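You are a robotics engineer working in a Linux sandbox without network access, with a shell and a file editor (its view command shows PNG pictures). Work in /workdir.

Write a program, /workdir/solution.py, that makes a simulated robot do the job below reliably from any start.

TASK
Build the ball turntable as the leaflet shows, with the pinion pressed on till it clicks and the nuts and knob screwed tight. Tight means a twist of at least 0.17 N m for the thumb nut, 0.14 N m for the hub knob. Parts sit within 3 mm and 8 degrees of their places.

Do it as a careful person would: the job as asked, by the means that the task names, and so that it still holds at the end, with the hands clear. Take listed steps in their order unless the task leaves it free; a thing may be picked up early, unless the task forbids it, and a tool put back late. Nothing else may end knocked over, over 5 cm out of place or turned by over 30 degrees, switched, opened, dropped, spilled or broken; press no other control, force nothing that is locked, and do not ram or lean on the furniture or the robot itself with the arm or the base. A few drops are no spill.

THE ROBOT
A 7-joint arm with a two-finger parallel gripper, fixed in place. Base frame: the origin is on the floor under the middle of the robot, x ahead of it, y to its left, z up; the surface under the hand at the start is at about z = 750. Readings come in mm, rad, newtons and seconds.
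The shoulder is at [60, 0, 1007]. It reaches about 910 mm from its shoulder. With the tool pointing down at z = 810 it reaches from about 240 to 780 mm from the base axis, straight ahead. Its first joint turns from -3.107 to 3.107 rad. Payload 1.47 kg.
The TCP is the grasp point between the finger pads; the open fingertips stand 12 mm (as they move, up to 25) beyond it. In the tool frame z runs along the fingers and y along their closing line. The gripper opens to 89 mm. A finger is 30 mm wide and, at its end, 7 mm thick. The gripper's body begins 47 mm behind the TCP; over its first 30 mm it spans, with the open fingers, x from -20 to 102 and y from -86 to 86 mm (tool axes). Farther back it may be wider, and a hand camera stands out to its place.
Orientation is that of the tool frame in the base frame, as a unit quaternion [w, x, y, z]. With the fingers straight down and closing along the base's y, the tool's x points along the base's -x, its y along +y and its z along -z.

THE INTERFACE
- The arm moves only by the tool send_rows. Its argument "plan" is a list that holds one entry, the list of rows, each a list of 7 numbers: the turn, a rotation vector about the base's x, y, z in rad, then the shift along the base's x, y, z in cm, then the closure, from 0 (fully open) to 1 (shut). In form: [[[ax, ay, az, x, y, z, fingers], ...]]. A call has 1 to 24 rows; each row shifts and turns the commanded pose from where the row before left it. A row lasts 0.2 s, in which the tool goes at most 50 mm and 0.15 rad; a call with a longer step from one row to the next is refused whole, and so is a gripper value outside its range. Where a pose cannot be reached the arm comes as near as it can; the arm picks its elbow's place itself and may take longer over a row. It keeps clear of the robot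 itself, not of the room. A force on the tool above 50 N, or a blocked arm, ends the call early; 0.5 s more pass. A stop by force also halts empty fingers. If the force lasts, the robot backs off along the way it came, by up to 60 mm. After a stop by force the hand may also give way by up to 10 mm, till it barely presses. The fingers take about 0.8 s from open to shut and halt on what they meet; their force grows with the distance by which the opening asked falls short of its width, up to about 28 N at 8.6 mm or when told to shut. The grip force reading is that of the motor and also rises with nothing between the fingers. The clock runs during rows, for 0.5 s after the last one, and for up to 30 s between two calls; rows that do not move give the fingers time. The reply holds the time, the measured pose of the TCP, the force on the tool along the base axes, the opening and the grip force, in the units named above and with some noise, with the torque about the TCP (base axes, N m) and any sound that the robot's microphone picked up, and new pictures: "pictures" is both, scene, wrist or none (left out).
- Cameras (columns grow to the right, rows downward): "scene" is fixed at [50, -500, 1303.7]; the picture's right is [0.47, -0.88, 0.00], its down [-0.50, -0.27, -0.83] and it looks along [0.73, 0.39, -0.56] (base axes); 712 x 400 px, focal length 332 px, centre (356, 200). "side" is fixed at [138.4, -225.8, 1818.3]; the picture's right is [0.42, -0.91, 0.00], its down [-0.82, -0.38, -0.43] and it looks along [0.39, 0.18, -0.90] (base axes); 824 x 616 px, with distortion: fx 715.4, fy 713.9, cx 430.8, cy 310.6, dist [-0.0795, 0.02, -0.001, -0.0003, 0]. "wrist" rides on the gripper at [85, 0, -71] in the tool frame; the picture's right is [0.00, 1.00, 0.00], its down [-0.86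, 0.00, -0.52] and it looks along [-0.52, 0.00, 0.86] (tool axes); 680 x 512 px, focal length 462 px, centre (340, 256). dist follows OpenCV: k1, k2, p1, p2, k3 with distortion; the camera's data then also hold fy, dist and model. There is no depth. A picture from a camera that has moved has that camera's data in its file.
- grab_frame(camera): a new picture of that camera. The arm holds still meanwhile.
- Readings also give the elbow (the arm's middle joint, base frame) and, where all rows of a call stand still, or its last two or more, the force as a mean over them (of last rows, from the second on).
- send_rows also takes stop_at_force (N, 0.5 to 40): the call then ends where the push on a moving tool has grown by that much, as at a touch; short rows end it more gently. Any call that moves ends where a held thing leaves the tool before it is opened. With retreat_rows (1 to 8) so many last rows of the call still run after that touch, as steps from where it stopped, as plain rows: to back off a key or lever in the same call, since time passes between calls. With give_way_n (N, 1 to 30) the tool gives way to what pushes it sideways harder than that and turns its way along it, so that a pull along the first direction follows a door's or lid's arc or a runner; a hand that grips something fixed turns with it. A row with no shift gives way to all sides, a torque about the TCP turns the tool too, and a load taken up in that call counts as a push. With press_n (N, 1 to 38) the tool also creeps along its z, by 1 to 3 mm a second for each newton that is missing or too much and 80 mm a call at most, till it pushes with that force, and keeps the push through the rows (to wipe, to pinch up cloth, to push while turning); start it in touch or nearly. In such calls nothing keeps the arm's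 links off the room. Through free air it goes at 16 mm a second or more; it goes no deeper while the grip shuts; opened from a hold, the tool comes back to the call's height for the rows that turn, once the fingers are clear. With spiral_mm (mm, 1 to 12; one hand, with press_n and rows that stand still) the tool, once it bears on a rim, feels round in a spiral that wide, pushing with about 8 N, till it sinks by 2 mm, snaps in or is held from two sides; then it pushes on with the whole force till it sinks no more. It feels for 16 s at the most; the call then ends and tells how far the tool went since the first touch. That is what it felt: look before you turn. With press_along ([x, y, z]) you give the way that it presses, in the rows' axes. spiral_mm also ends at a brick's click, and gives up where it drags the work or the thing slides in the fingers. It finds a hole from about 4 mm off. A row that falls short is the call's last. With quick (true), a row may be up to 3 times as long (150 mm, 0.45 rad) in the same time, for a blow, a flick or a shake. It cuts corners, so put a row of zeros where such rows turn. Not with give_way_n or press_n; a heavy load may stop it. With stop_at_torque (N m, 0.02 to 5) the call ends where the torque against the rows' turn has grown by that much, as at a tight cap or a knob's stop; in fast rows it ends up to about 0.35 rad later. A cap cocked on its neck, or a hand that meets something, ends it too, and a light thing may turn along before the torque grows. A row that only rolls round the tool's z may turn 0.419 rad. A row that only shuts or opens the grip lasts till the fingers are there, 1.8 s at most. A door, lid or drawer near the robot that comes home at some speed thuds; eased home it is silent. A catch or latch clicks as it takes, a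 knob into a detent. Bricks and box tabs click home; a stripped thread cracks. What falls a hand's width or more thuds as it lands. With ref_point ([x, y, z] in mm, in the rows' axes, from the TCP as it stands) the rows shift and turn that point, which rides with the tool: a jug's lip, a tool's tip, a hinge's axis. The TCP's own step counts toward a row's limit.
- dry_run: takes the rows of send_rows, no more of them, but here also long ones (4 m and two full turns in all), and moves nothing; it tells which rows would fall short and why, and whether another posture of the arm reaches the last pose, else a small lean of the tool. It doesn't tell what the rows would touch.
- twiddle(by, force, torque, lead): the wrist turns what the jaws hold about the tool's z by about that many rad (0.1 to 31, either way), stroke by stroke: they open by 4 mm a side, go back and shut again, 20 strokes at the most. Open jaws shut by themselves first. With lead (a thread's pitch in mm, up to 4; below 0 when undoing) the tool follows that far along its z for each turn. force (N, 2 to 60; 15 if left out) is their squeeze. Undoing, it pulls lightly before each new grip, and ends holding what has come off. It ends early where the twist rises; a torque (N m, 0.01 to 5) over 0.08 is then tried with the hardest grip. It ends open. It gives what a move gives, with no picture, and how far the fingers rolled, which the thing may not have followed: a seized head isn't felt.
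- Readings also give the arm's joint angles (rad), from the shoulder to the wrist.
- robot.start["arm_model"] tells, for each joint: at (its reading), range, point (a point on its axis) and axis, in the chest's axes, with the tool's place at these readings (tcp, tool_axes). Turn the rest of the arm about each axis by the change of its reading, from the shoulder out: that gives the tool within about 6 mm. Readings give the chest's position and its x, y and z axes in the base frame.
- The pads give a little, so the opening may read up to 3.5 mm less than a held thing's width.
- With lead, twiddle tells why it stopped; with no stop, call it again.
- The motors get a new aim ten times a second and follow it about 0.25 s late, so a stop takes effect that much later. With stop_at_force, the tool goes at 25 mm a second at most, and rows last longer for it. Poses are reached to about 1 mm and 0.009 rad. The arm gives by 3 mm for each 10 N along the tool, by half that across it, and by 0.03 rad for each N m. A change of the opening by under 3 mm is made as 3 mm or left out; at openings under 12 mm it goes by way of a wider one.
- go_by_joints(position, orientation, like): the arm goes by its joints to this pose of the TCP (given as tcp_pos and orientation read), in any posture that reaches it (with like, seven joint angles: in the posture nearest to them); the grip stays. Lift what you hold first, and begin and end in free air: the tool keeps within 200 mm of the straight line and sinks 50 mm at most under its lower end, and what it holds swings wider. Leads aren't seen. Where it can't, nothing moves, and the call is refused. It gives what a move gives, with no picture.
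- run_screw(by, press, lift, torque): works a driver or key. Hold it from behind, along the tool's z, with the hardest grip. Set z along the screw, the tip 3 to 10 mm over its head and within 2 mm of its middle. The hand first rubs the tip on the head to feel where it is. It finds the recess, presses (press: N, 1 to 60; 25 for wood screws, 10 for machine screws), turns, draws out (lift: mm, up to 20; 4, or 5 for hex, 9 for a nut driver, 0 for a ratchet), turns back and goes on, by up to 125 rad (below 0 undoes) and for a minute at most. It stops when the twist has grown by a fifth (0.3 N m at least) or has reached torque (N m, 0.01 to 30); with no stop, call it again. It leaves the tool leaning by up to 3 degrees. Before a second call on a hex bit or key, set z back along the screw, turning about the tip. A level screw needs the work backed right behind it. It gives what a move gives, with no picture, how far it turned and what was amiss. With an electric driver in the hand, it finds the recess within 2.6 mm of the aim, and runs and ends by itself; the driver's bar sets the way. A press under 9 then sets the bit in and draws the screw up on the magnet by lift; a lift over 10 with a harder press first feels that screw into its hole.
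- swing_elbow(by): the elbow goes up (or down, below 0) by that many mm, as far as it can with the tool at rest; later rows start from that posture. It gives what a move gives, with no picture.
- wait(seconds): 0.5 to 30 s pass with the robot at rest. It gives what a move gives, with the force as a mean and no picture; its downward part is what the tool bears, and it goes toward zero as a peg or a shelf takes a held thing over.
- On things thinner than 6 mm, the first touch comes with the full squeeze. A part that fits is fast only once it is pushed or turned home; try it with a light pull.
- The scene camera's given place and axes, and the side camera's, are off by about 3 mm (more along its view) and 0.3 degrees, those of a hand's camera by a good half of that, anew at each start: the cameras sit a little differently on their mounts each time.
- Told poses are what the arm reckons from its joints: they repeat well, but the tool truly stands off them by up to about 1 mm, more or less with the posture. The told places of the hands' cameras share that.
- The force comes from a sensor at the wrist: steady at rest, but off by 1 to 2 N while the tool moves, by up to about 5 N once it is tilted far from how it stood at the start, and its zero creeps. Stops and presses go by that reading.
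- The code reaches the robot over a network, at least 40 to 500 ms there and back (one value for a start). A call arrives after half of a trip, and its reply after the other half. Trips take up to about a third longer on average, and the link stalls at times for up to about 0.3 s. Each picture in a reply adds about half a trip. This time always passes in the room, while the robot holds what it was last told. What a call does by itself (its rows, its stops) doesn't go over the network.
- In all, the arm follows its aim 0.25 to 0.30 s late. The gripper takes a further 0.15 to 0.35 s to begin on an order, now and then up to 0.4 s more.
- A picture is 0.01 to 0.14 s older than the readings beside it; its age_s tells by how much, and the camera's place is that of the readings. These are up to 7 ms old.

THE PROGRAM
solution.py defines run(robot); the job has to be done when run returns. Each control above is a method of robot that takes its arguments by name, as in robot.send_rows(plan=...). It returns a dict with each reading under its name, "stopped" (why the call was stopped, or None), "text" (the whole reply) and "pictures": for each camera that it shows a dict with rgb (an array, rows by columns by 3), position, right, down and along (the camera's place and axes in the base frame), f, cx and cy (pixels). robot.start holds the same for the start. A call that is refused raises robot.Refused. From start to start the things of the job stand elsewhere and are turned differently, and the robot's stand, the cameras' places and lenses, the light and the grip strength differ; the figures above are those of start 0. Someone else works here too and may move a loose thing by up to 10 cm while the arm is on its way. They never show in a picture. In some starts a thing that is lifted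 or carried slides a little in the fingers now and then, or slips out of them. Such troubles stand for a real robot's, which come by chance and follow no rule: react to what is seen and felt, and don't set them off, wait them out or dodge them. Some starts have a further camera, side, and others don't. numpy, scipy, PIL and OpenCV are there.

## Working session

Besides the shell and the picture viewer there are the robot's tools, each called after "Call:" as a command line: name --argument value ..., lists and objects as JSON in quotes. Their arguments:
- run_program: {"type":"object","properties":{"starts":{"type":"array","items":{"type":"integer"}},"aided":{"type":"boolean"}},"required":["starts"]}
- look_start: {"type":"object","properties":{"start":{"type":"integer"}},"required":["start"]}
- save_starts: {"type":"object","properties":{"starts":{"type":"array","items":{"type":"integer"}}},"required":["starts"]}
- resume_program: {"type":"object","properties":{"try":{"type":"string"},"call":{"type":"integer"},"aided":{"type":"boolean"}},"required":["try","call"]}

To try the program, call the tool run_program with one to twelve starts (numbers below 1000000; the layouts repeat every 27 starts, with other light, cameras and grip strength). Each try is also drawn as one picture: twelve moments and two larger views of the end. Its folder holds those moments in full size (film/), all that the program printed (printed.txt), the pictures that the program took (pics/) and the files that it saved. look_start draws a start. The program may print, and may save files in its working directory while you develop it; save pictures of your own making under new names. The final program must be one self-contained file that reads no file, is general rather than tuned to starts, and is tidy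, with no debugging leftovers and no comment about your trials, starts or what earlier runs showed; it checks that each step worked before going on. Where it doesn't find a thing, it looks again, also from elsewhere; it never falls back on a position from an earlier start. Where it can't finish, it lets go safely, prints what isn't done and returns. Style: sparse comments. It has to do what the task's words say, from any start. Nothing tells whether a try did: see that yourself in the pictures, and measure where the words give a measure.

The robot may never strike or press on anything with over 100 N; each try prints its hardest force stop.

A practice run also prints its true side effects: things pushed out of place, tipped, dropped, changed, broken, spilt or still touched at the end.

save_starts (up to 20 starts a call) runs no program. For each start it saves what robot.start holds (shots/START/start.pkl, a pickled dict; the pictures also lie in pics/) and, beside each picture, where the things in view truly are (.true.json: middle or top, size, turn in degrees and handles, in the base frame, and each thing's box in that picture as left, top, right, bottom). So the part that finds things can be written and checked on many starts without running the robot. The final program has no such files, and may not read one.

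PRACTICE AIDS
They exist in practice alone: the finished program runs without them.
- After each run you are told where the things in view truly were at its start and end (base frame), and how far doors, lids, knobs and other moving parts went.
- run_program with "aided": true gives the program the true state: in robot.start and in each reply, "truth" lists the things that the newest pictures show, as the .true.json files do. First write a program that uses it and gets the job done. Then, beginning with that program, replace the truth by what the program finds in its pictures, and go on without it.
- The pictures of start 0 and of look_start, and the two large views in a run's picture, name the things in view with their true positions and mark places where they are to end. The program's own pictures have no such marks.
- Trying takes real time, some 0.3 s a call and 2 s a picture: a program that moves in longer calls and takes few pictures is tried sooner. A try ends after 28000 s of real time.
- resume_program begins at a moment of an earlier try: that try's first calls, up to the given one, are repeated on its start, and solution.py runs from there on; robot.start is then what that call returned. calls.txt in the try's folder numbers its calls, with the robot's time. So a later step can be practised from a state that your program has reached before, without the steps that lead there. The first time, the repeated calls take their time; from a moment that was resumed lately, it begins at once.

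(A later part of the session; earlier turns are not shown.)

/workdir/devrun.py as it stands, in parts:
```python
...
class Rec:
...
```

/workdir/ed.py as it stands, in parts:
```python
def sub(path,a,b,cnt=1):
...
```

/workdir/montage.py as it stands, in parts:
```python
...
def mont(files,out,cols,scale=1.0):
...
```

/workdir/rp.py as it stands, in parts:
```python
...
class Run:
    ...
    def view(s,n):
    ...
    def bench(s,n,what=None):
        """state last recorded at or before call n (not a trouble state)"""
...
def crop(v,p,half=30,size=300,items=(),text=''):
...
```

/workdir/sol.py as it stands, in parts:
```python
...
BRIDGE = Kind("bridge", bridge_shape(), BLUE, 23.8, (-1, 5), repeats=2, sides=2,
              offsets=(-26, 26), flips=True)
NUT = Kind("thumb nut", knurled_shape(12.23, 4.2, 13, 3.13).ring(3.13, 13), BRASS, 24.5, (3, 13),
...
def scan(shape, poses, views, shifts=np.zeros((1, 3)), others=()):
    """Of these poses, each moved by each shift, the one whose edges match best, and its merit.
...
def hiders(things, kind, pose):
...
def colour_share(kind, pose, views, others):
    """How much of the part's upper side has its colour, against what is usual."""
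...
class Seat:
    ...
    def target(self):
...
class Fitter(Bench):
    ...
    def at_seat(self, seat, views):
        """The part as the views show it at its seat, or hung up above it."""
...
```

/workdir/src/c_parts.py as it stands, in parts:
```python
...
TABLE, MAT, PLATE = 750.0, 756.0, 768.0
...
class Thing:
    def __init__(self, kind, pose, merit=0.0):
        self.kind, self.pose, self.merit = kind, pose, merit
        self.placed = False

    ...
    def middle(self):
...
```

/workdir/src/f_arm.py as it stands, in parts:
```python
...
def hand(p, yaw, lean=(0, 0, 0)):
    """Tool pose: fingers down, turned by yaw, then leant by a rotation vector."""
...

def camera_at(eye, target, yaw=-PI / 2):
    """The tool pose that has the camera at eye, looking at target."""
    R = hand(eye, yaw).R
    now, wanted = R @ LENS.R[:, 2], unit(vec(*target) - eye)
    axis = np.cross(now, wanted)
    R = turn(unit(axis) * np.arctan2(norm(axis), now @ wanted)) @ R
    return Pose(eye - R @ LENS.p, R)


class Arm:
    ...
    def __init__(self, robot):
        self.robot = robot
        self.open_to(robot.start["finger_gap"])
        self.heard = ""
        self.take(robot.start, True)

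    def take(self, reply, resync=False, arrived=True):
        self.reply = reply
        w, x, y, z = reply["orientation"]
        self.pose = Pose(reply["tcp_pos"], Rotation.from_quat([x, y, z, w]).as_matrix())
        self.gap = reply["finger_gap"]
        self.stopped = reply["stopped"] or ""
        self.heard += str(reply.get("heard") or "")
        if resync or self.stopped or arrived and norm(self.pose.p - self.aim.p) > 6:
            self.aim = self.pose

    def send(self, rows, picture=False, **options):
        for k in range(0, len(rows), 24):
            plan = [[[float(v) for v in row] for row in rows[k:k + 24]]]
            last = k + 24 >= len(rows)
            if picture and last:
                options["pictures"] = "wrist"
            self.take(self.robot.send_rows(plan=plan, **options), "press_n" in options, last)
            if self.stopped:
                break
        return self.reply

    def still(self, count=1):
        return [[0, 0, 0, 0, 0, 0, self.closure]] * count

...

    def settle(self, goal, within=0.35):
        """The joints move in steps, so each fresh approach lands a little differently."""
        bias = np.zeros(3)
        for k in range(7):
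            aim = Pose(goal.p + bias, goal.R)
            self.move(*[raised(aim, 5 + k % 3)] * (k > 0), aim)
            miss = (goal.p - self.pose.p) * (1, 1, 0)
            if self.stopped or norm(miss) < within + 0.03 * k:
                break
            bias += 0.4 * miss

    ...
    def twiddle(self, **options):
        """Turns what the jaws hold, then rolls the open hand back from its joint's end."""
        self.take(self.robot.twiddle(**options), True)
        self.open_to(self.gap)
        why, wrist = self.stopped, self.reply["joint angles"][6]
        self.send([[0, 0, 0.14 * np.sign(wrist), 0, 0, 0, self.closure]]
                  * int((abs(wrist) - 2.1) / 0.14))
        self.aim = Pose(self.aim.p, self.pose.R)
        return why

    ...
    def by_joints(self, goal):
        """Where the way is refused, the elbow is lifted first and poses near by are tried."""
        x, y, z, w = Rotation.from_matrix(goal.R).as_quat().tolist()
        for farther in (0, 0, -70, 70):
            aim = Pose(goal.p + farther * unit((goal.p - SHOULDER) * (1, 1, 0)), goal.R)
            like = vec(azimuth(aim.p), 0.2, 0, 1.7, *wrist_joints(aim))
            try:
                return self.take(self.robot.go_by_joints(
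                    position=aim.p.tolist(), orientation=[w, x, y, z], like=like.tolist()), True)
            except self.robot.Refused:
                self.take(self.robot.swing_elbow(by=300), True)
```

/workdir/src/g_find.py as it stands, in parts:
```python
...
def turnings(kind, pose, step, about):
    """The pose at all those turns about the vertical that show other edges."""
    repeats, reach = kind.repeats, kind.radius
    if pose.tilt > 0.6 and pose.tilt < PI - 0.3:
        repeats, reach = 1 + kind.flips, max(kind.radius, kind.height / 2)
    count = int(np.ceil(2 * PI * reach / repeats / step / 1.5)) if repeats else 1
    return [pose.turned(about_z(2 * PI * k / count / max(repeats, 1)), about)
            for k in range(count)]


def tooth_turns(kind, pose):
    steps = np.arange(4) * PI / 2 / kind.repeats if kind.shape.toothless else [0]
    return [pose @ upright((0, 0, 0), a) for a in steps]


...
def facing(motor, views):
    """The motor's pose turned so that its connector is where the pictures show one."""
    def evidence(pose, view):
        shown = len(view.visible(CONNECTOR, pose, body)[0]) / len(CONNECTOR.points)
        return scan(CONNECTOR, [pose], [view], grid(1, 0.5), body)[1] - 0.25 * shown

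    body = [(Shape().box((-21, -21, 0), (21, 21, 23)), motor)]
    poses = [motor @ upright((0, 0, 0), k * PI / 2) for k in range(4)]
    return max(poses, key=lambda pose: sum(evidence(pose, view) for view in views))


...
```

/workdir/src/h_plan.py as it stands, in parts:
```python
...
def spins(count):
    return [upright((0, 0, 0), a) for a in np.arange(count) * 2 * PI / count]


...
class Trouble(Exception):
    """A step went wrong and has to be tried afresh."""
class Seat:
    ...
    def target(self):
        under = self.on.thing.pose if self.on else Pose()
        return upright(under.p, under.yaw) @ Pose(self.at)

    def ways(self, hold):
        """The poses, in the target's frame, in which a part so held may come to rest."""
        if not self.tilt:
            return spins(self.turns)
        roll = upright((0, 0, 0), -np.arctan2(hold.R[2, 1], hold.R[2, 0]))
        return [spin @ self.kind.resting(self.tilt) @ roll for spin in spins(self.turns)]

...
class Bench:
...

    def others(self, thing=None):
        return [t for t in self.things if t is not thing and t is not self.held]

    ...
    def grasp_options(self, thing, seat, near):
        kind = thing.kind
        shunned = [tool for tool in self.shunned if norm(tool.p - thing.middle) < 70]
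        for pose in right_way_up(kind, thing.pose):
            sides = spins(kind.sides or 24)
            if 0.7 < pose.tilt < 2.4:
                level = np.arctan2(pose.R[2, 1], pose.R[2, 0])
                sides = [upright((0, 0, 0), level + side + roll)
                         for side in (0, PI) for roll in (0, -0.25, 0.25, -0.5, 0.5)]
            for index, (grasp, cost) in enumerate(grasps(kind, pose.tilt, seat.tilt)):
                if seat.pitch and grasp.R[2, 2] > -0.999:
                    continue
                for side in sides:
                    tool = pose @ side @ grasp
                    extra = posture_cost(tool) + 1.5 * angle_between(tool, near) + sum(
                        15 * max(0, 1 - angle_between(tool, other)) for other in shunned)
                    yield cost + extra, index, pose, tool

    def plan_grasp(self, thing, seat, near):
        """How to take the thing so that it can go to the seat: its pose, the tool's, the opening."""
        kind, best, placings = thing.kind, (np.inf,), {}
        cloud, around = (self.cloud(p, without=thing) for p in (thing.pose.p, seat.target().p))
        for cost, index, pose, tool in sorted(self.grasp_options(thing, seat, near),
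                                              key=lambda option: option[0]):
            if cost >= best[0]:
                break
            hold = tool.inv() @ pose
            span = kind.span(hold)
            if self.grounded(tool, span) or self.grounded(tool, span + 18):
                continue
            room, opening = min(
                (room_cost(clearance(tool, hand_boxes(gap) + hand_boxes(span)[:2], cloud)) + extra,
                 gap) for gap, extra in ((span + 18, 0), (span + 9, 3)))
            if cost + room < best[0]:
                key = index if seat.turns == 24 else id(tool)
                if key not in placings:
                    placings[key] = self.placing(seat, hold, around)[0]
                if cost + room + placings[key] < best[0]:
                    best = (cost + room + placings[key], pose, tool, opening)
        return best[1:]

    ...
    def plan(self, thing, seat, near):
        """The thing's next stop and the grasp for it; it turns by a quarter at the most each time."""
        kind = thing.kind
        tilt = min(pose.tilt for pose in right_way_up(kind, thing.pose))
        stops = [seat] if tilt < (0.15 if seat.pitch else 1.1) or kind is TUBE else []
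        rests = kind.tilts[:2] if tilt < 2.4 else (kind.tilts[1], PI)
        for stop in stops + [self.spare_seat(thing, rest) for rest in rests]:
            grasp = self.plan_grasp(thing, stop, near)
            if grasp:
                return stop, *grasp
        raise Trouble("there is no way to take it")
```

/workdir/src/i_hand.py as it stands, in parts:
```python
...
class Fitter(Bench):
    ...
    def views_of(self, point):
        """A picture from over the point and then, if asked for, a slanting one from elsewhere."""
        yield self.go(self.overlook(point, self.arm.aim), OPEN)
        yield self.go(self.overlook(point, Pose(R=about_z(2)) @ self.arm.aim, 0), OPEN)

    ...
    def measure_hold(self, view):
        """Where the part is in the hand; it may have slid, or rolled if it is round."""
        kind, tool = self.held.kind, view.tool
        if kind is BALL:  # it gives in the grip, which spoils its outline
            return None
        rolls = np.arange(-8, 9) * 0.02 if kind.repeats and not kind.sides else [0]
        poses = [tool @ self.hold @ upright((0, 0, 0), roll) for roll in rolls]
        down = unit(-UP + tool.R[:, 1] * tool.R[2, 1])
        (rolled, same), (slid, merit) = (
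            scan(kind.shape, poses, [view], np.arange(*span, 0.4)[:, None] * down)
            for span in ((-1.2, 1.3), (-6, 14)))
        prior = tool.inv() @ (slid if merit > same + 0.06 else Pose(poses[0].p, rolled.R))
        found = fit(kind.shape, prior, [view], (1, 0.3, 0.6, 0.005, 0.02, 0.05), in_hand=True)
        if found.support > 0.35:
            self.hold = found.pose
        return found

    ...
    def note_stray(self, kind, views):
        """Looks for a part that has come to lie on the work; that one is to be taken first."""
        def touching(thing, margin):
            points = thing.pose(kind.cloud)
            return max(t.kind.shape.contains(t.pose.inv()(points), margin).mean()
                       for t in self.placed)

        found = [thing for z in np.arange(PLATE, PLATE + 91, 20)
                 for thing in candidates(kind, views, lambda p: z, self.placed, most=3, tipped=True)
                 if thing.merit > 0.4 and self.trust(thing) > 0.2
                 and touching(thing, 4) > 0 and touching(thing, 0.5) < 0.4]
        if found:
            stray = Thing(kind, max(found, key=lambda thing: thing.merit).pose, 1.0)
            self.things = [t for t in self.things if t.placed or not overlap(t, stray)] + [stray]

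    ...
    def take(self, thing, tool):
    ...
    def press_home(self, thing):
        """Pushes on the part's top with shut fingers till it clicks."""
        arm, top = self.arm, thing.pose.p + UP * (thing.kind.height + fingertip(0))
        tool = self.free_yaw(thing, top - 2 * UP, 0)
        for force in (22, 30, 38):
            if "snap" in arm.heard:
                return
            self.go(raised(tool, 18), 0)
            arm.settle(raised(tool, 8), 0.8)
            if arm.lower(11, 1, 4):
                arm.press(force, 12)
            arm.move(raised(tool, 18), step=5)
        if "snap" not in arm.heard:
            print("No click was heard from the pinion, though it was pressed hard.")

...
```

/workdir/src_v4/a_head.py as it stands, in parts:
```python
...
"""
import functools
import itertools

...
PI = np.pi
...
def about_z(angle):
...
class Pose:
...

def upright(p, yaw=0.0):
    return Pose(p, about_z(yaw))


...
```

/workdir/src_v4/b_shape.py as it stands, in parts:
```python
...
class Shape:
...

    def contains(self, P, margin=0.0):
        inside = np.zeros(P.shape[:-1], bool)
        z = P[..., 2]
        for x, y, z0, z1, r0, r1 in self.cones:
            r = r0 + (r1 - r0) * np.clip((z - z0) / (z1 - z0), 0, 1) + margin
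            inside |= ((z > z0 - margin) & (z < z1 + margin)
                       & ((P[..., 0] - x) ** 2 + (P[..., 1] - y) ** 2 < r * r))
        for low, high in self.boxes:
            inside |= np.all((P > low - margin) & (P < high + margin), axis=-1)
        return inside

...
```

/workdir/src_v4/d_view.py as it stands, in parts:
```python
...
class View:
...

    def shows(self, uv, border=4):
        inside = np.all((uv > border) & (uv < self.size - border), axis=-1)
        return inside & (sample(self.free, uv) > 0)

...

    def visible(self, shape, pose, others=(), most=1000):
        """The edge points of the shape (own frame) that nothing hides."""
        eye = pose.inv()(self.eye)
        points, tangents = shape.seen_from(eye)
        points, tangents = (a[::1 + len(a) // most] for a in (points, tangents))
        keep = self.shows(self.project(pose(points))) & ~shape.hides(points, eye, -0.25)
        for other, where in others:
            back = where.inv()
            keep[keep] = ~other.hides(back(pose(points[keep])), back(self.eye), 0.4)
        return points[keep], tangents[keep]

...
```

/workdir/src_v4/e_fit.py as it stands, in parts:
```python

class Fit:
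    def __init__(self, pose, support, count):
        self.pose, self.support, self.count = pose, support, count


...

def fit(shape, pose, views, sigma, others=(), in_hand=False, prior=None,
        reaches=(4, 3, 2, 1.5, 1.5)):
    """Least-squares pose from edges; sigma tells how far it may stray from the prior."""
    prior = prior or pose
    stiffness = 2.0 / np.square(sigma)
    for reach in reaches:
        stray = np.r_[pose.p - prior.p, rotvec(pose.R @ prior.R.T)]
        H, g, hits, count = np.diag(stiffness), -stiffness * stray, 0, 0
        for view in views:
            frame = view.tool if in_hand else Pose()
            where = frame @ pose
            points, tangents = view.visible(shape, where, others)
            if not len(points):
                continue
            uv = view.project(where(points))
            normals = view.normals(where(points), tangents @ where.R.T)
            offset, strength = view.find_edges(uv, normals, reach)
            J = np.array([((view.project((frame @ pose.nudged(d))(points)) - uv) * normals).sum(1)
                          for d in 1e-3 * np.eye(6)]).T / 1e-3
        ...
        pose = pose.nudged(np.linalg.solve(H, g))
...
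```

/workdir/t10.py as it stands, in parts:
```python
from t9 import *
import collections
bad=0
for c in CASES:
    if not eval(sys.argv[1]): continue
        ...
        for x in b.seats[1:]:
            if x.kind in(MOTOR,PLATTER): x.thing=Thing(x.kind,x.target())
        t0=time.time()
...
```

```bash
cd /workdir && grep -B3 -H "at_seat bridge" runs/027_*/log.txt | grep -B3 "m 0.[23]" | grep "at_seat\|pic" | cut -c10-150; cat > v.py <<'EOF'
from rp import *
import glob
ims=[]
for d in sorted(glob.glob('runs/027_start*')):
    r=Run(d[5:8],d.split('start')[1])
    for i,st in enumerate(r.states):
        if st['what']=='at_seat':
            b=r.bench(st['n'],'at_seat'); seat=next((x for x in b.seats if not x.thing),None)
            if not seat or seat.kind is not BRIDGE: continue
            ns=[n for n in sorted(r.raw) if n<=st['n']][-2:]; vs=[r.view(n) for n in ns]
            t=b.at_seat(seat,vs); oth=hiders(b.placed,BRIDGE,seat.target())
            ms=[scan(BRIDGE.shape,[t.pose],[v],others=oth)[1] for v in vs]
            print(d[5:],round(t.merit,2),np.round(ms,2),round(colour_share(BRIDGE,t.pose,vs,oth),2))
            if t.merit<.33: ims+=[crop(v,t.middle,62,450,[(BRIDGE.shape,t.pose)]) for v in vs]
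mont(ims[:4],'pics/x.png',2)
EOF
python3 v.py
```

```text
start113/log.txt-  #158  3  pic t=369 [606.6 -13.  879.4] F [ 0.1  0.1 -0.2] gap 33.2  
start113/log.txt-  #159  15  pic t=373 [554.9  31.1 884. ] F [-0.5 -0.1  0.4] gap 88.4  
start113/log.txt:    at_seat bridge [-1.   0.8 -0.7] [579.5 -12.7 813.7] t[-0.   0.1] y0.3 m 0.36
start115/log.txt-  #159  3  pic t=428 [554.5 -13.4 879.6] F [ 0.1 -0.7 -0.5] gap 33.2  
start115/log.txt-  #160  15  pic t=432 [554.9 -55.8 883.1] F [ 0.4 -1.  -0.5] gap 88.4  
start115/log.txt:    at_seat bridge [0.6 0.2 0.7] [580.7 -13.1 814.3] t[ 0.  -0.1] y0.5 m 0.30
start117/log.txt-  #170  3  pic t=447 [ 554.2 -114.1  879.4] F [-0.1  0.1 -0.2] gap 33.2  
start117/log.txt-  #171  12  pic t=451 [ 536.5 -139.6  883.8] F [ 0.4 -0.4 -0.1] gap 88.8  
start117/log.txt:    at_seat bridge [0.2 0.1 0.1] [ 580.5 -113.3  813.8] t[ 0. -0.] y0.1 m 0.35
start122/log.txt-  #166  3  pic t=437 [554.2  86.8 878.8] F [-0.2  0.   0.1] gap 33.2  
start122/log.txt-  #167  12  pic t=441 [536.1 111.1 883.7] F [-0.8 -1.2  0.9] gap 88.9  
start122/log.txt:    at_seat bridge [-0.4 -0.  -0.3] [580.2  87.  813.4] t[-0. -0.] y-0.4 m 0.37
start123/log.txt-  #151  3  pic t=372 [606.6 -13.8 877.8] F [-0.1  0.3  0.1] gap 33.3  
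start123/log.txt-  #152  15  pic t=376 [555.6  30.5 883.5] F [-0.4  0.2  0.3] gap 88.8  
start123/log.txt:    at_seat bridge [-0.6  1.1 -1.1] [579.7 -12.8 812.3] t[-0.7  0.3] y0.2 m 0.27
027_start112 0.45 [0.63 0.63] 0.82
027_start113 0.36 [0.59 0.64] 0.74
027_start114 0.56 [0.68 0.68] 0.88
027_start115 0.3 [0.67 0.65] 0.65
027_start116 0.44 [0.58 0.65] 0.82
027_start117 0.35 [0.61 0.63] 0.73
027_start118 0.48 [0.66 0.66] 0.83
027_start119 0.42 [0.67 0.68] 0.77
027_start120 0.52 [0.61 0.67] 0.88
027_start121 0.5 [0.66 0.69] 0.83
027_start122 0.37 [0.64 0.42] 0.8
027_start123 0.27 [0.3  0.61] 0.74
```

View /workdir/pics/x.png

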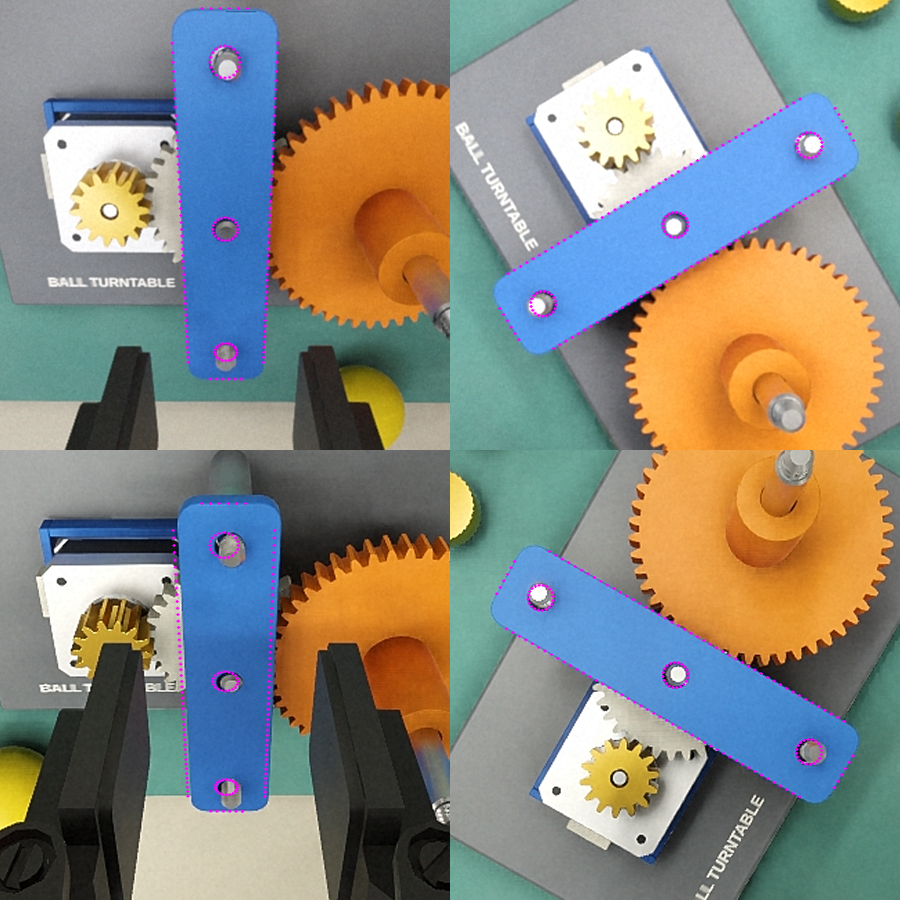

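```bash
cd /workdir && cat > e.py <<'EOF'
from ed import *
sub('c_parts.py','offsets=(-26, 26), flips=True)','offsets=(-26, 26), flips=True, share=0.6)')
EOF
python3 e.py; sh mk.sh; cat build.sh; awk 'length>100{print FILENAME": "FNR": "length}' src/*; cat > lint.py <<'EOF'
import ast,re,collections
src=open('sol.py').read(); T=ast.parse(src)
names=collections.Counter(re.findall(r'[A-Za-z_]\w*',src))
for n in ast.walk(T):
    if isinstance(n,(ast.FunctionDef,ast.ClassDef)) and names[n.name]<2: print('unused def',n.name)
    if isinstance(n,ast.Name) and isinstance(n.ctx,ast.Store) and names[n.id]<2: print('unused name',n.id)
    if isinstance(n,ast.FunctionDef):
        loads={x.id for x in ast.walk(n) if isinstance(x,ast.Name) and isinstance(x.ctx,ast.Load)}
        for a in n.args.args:
            if a.arg not in loads and a.arg!='self': print('unused arg',n.name,a.arg)
        for x in ast.walk(n):
            if isinstance(x,ast.Name) and isinstance(x.ctx,ast.Store) and x.id not in loads and x.id!='_': print('unused local',n.name,x.id)
attr_l={x.attr for x in ast.walk(T) if isinstance(x,ast.Attribute) and isinstance(x.ctx,ast.Load)}
for x in ast.walk(T):
    if isinstance(x,ast.Attribute) and isinstance(x.ctx,ast.Store) and x.attr not in attr_l: print('unused attr',x.attr)
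# default params never passed
calls=collections.defaultdict(list)
for x in ast.walk(T):
    if isinstance(x,ast.Call): calls[getattr(x.func,'attr',getattr(x.func,'id',''))].append(x)
for c in ast.walk(T):
    for n in getattr(c,'body',[]) if isinstance(c,(ast.Module,ast.ClassDef)) else []:
        if isinstance(n,ast.FunctionDef) and n.args.defaults:
            A=[a.arg for a in n.args.args if a.arg!='self']; nm=c.name if n.name=='__init__' else n.name
            for i in range(len(A)-len(n.args.defaults),len(A)):
                use=[len(k.args)>i or any(w.arg==A[i] or w.arg is None for w in k.keywords) or any(isinstance(a,ast.Starred) for a in k.args) for k in calls[nm]]
                if not any(use): print('never passed',nm,A[i])
                elif all(use): print('always passed',nm,A[i])
EOF
python3 lint.py
```

```text
1679 sol.py
cat /workdir/src/*.py > /workdir/sol.py
src/h_plan.py: 243: 101
src/h_plan.py: 277: 102
unused def run
unused def __call__
unused def __matmul__
always passed upright yaw
never passed fit prior
never passed camera_at yaw
always passed contains margin
always passed Thing merit
never passed shows border
always passed visible others
always passed take resync
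always passed still count
always passed settle within
always passed others thing
```

```bash
cd /workdir && cat > e.py <<'EOF'
from ed import *
sub('a_head.py','def upright(p, yaw=0.0):\n    return Pose(p, about_z(yaw))\n','def spun(yaw):\n    return Pose(R=about_z(yaw))\n')
sub('g_find.py','pose @ upright((0, 0, 0), a)','pose @ spun(a)')
sub('g_find.py','motor @ upright((0, 0, 0), k * PI / 2)','motor @ spun(k * PI / 2)')
sub('h_plan.py','[upright((0, 0, 0), a) for a in','[spun(a) for a in')
sub('h_plan.py','upright(under.p, under.yaw) @','Pose(under.p) @ spun(under.yaw) @')
sub('h_plan.py','upright((0, 0, 0), -np.arctan2(hold.R[2, 1], hold.R[2, 0]))','spun(-np.arctan2(hold.R[2, 1], hold.R[2, 0]))')
sub('h_plan.py','upright((0, 0, 0), level + side + roll)','spun(level + side + roll)')
sub('i_hand.py','upright((0, 0, 0), roll)','spun(roll)')
sub('i_hand.py','Pose(R=about_z(2)) @','spun(2) @')
sub('e_fit.py','''def fit(shape, pose, views, sigma, others=(), in_hand=False, prior=None,
        reaches=(4, 3, 2, 1.5, 1.5)):
    """Least-squares pose from edges; sigma tells how far it may stray from the prior."""
    prior = prior or pose
    stiffness = 2.0 / np.square(sigma)
''','''def fit(shape, prior, views, sigma, others=(), in_hand=False, reaches=(4, 3, 2, 1.5, 1.5)):
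    """Least-squares pose from edges; sigma tells how far it may stray from the prior."""
    pose, stiffness = prior, 2.0 / np.square(sigma)
''')
sub('e_fit.py','''class Fit:
    def __init__(self, pose, support, count):
        self.pose, self.support, self.count = pose, support, count
''','''Fit = collections.namedtuple("Fit", "pose support count")
''')
sub('a_head.py','import functools\n','import collections\nimport functools\n')
sub('f_arm.py','def camera_at(eye, target, yaw=-PI / 2):','def camera_at(eye, target):')
sub('f_arm.py','R = hand(eye, yaw).R','R = hand(eye, -PI / 2).R')
sub('b_shape.py','def contains(self, P, margin=0.0):','def contains(self, P, margin):')
sub('c_parts.py','def __init__(self, kind, pose, merit=0.0):','def __init__(self, kind, pose, merit):')
sub('d_view.py','''    def shows(self, uv, border=4):
        inside = np.all((uv > border) & (uv < self.size - border), axis=-1)''','''    def shows(self, uv):
        inside = np.all((uv > 4) & (uv < self.size - 4), axis=-1)''')
sub('d_view.py','def visible(self, shape, pose, others=(), most=1000):','def visible(self, shape, pose, others, most=1000):')
sub('f_arm.py','def take(self, reply, resync=False, arrived=True):','def note(self, reply, resync=True, arrived=True):')
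sub('f_arm.py','self.take(robot.start, True)','self.note(robot.start)')
sub('f_arm.py','self.take(self.robot.send_rows(','self.note(self.robot.send_rows(')
sub('f_arm.py','self.take(self.robot.twiddle(**options), True)','self.note(self.robot.twiddle(**options))')
sub('f_arm.py','''return self.take(self.robot.go_by_joints(
                    position=aim.p.tolist(), orientation=[w, x, y, z], like=like.tolist()), True)''','''return self.note(self.robot.go_by_joints(
                    position=aim.p.tolist(), orientation=[w, x, y, z], like=like.tolist()))''')
sub('f_arm.py','self.take(self.robot.swing_elbow(by=300), True)','self.note(self.robot.swing_elbow(by=300))')
sub('f_arm.py','def still(self, count=1):','def still(self, count):')
sub('f_arm.py','def settle(self, goal, within=0.35):','def settle(self, goal, within):')
sub('h_plan.py','def others(self, thing=None):','def others(self, thing):')
sub('h_plan.py','''"""How to take the thing so that it can go to the seat: its pose, the tool's, the opening."""''','''"""How to take the thing to bring it to the seat: its pose, the tool's, the opening."""''')
sub('h_plan.py','''"""The thing's next stop and the grasp for it; it turns by a quarter at the most each time."""''','''"""The thing's next stop and the grasp for it; a tipped one is righted stop by stop."""''')
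sub('i_hand.py','''            print("No click was heard from the pinion, though it was pressed hard.")''','''            raise Trouble("it doesn't click home")''')
sub('i_hand.py','''        found = [thing for z in np.arange(PLATE, PLATE + 91, 20)
''','''        found = [thing for z in np.arange(PLATE, max(t.middle[2] for t in self.placed) + 25, 20)
''')
sub('g_find.py','if pose.tilt > 0.6 and pose.tilt < PI - 0.3:','if 0.6 < pose.tilt < PI - 0.3:')
EOF
python3 e.py; grep -n "upright\|\.take(" src/*; sh mk.sh; awk 'length>100{print FILENAME": "FNR": "length}' src/*; python3 lint.py; sed -i 's/Thing(kind,Pose(c\[.p.\]-kind.middle))/Thing(kind,Pose(c["p"]-kind.middle),0)/; s/Thing(x.kind,x.target())/Thing(x.kind,x.target(),0)/' t10.py; grep -n "upright\|Thing(" t9.py dv.py rp.py t7.py | cut -c1-160; python3 t10.py "c['t']>0" | cut -c1-150 | awk '/BAD|NO PLAN/{print} END{print NR}'
```

```text
src/i_hand.py:267:            self.take(thing, tool)
1676 sol.py
unused def run
unused def __call__
unused def __matmul__
t9.py:10:    b.things=[Thing(KINDS[n],Pose(p,R)) for n,p,R in c['others']]; b.seats[0].thing=Thing(BASE,Pose(*c['base']))
rp.py:25:            t=Thing(KINDS[name],Pose(p,R),merit); t.placed=placed; b.things.append(t)
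0Traceback (most recent call last):
  File "/workdir/t10.py", line 6, in <module>
    b,vs,kind=load(c); b.held=None
              ~~~~^^^
  File "/workdir/t9.py", line 10, in load
    b.things=[Thing(KINDS[n],Pose(p,R)) for n,p,R in c['others']]; b.seats[0].thing=Thing(BASE,Pose(*c['base']))
              ~~~~~^^^^^^^^^^^^^^^^^^^^
TypeError: Thing.__init__() missing 1 required positional argument: 'merit'
```

```bash
cd /workdir && sed -i "s/Thing(KINDS\[n\],Pose(p,R))/Thing(KINDS[n],Pose(p,R),0)/; s/Thing(BASE,Pose(\*c\['base'\]))/Thing(BASE,Pose(*c['base']),0)/" t9.py; python3 t10.py "c['t']>0" | cut -c1-150 | awk '/BAD|NO PLAN/{print} END{print NR}'
```

```text
21
/workdir/t10.py:20: RuntimeWarning: invalid value encountered in arccos
  s=f"{'seat' if stop is seat else stop.tilt} lean {np.arccos(-tool.R[2,2]):.2f} rel {np.arccos(abs(h.R[2,2])):.2f} hold {h.p.round(1)} {time.time()-t0:.1f}s"
```

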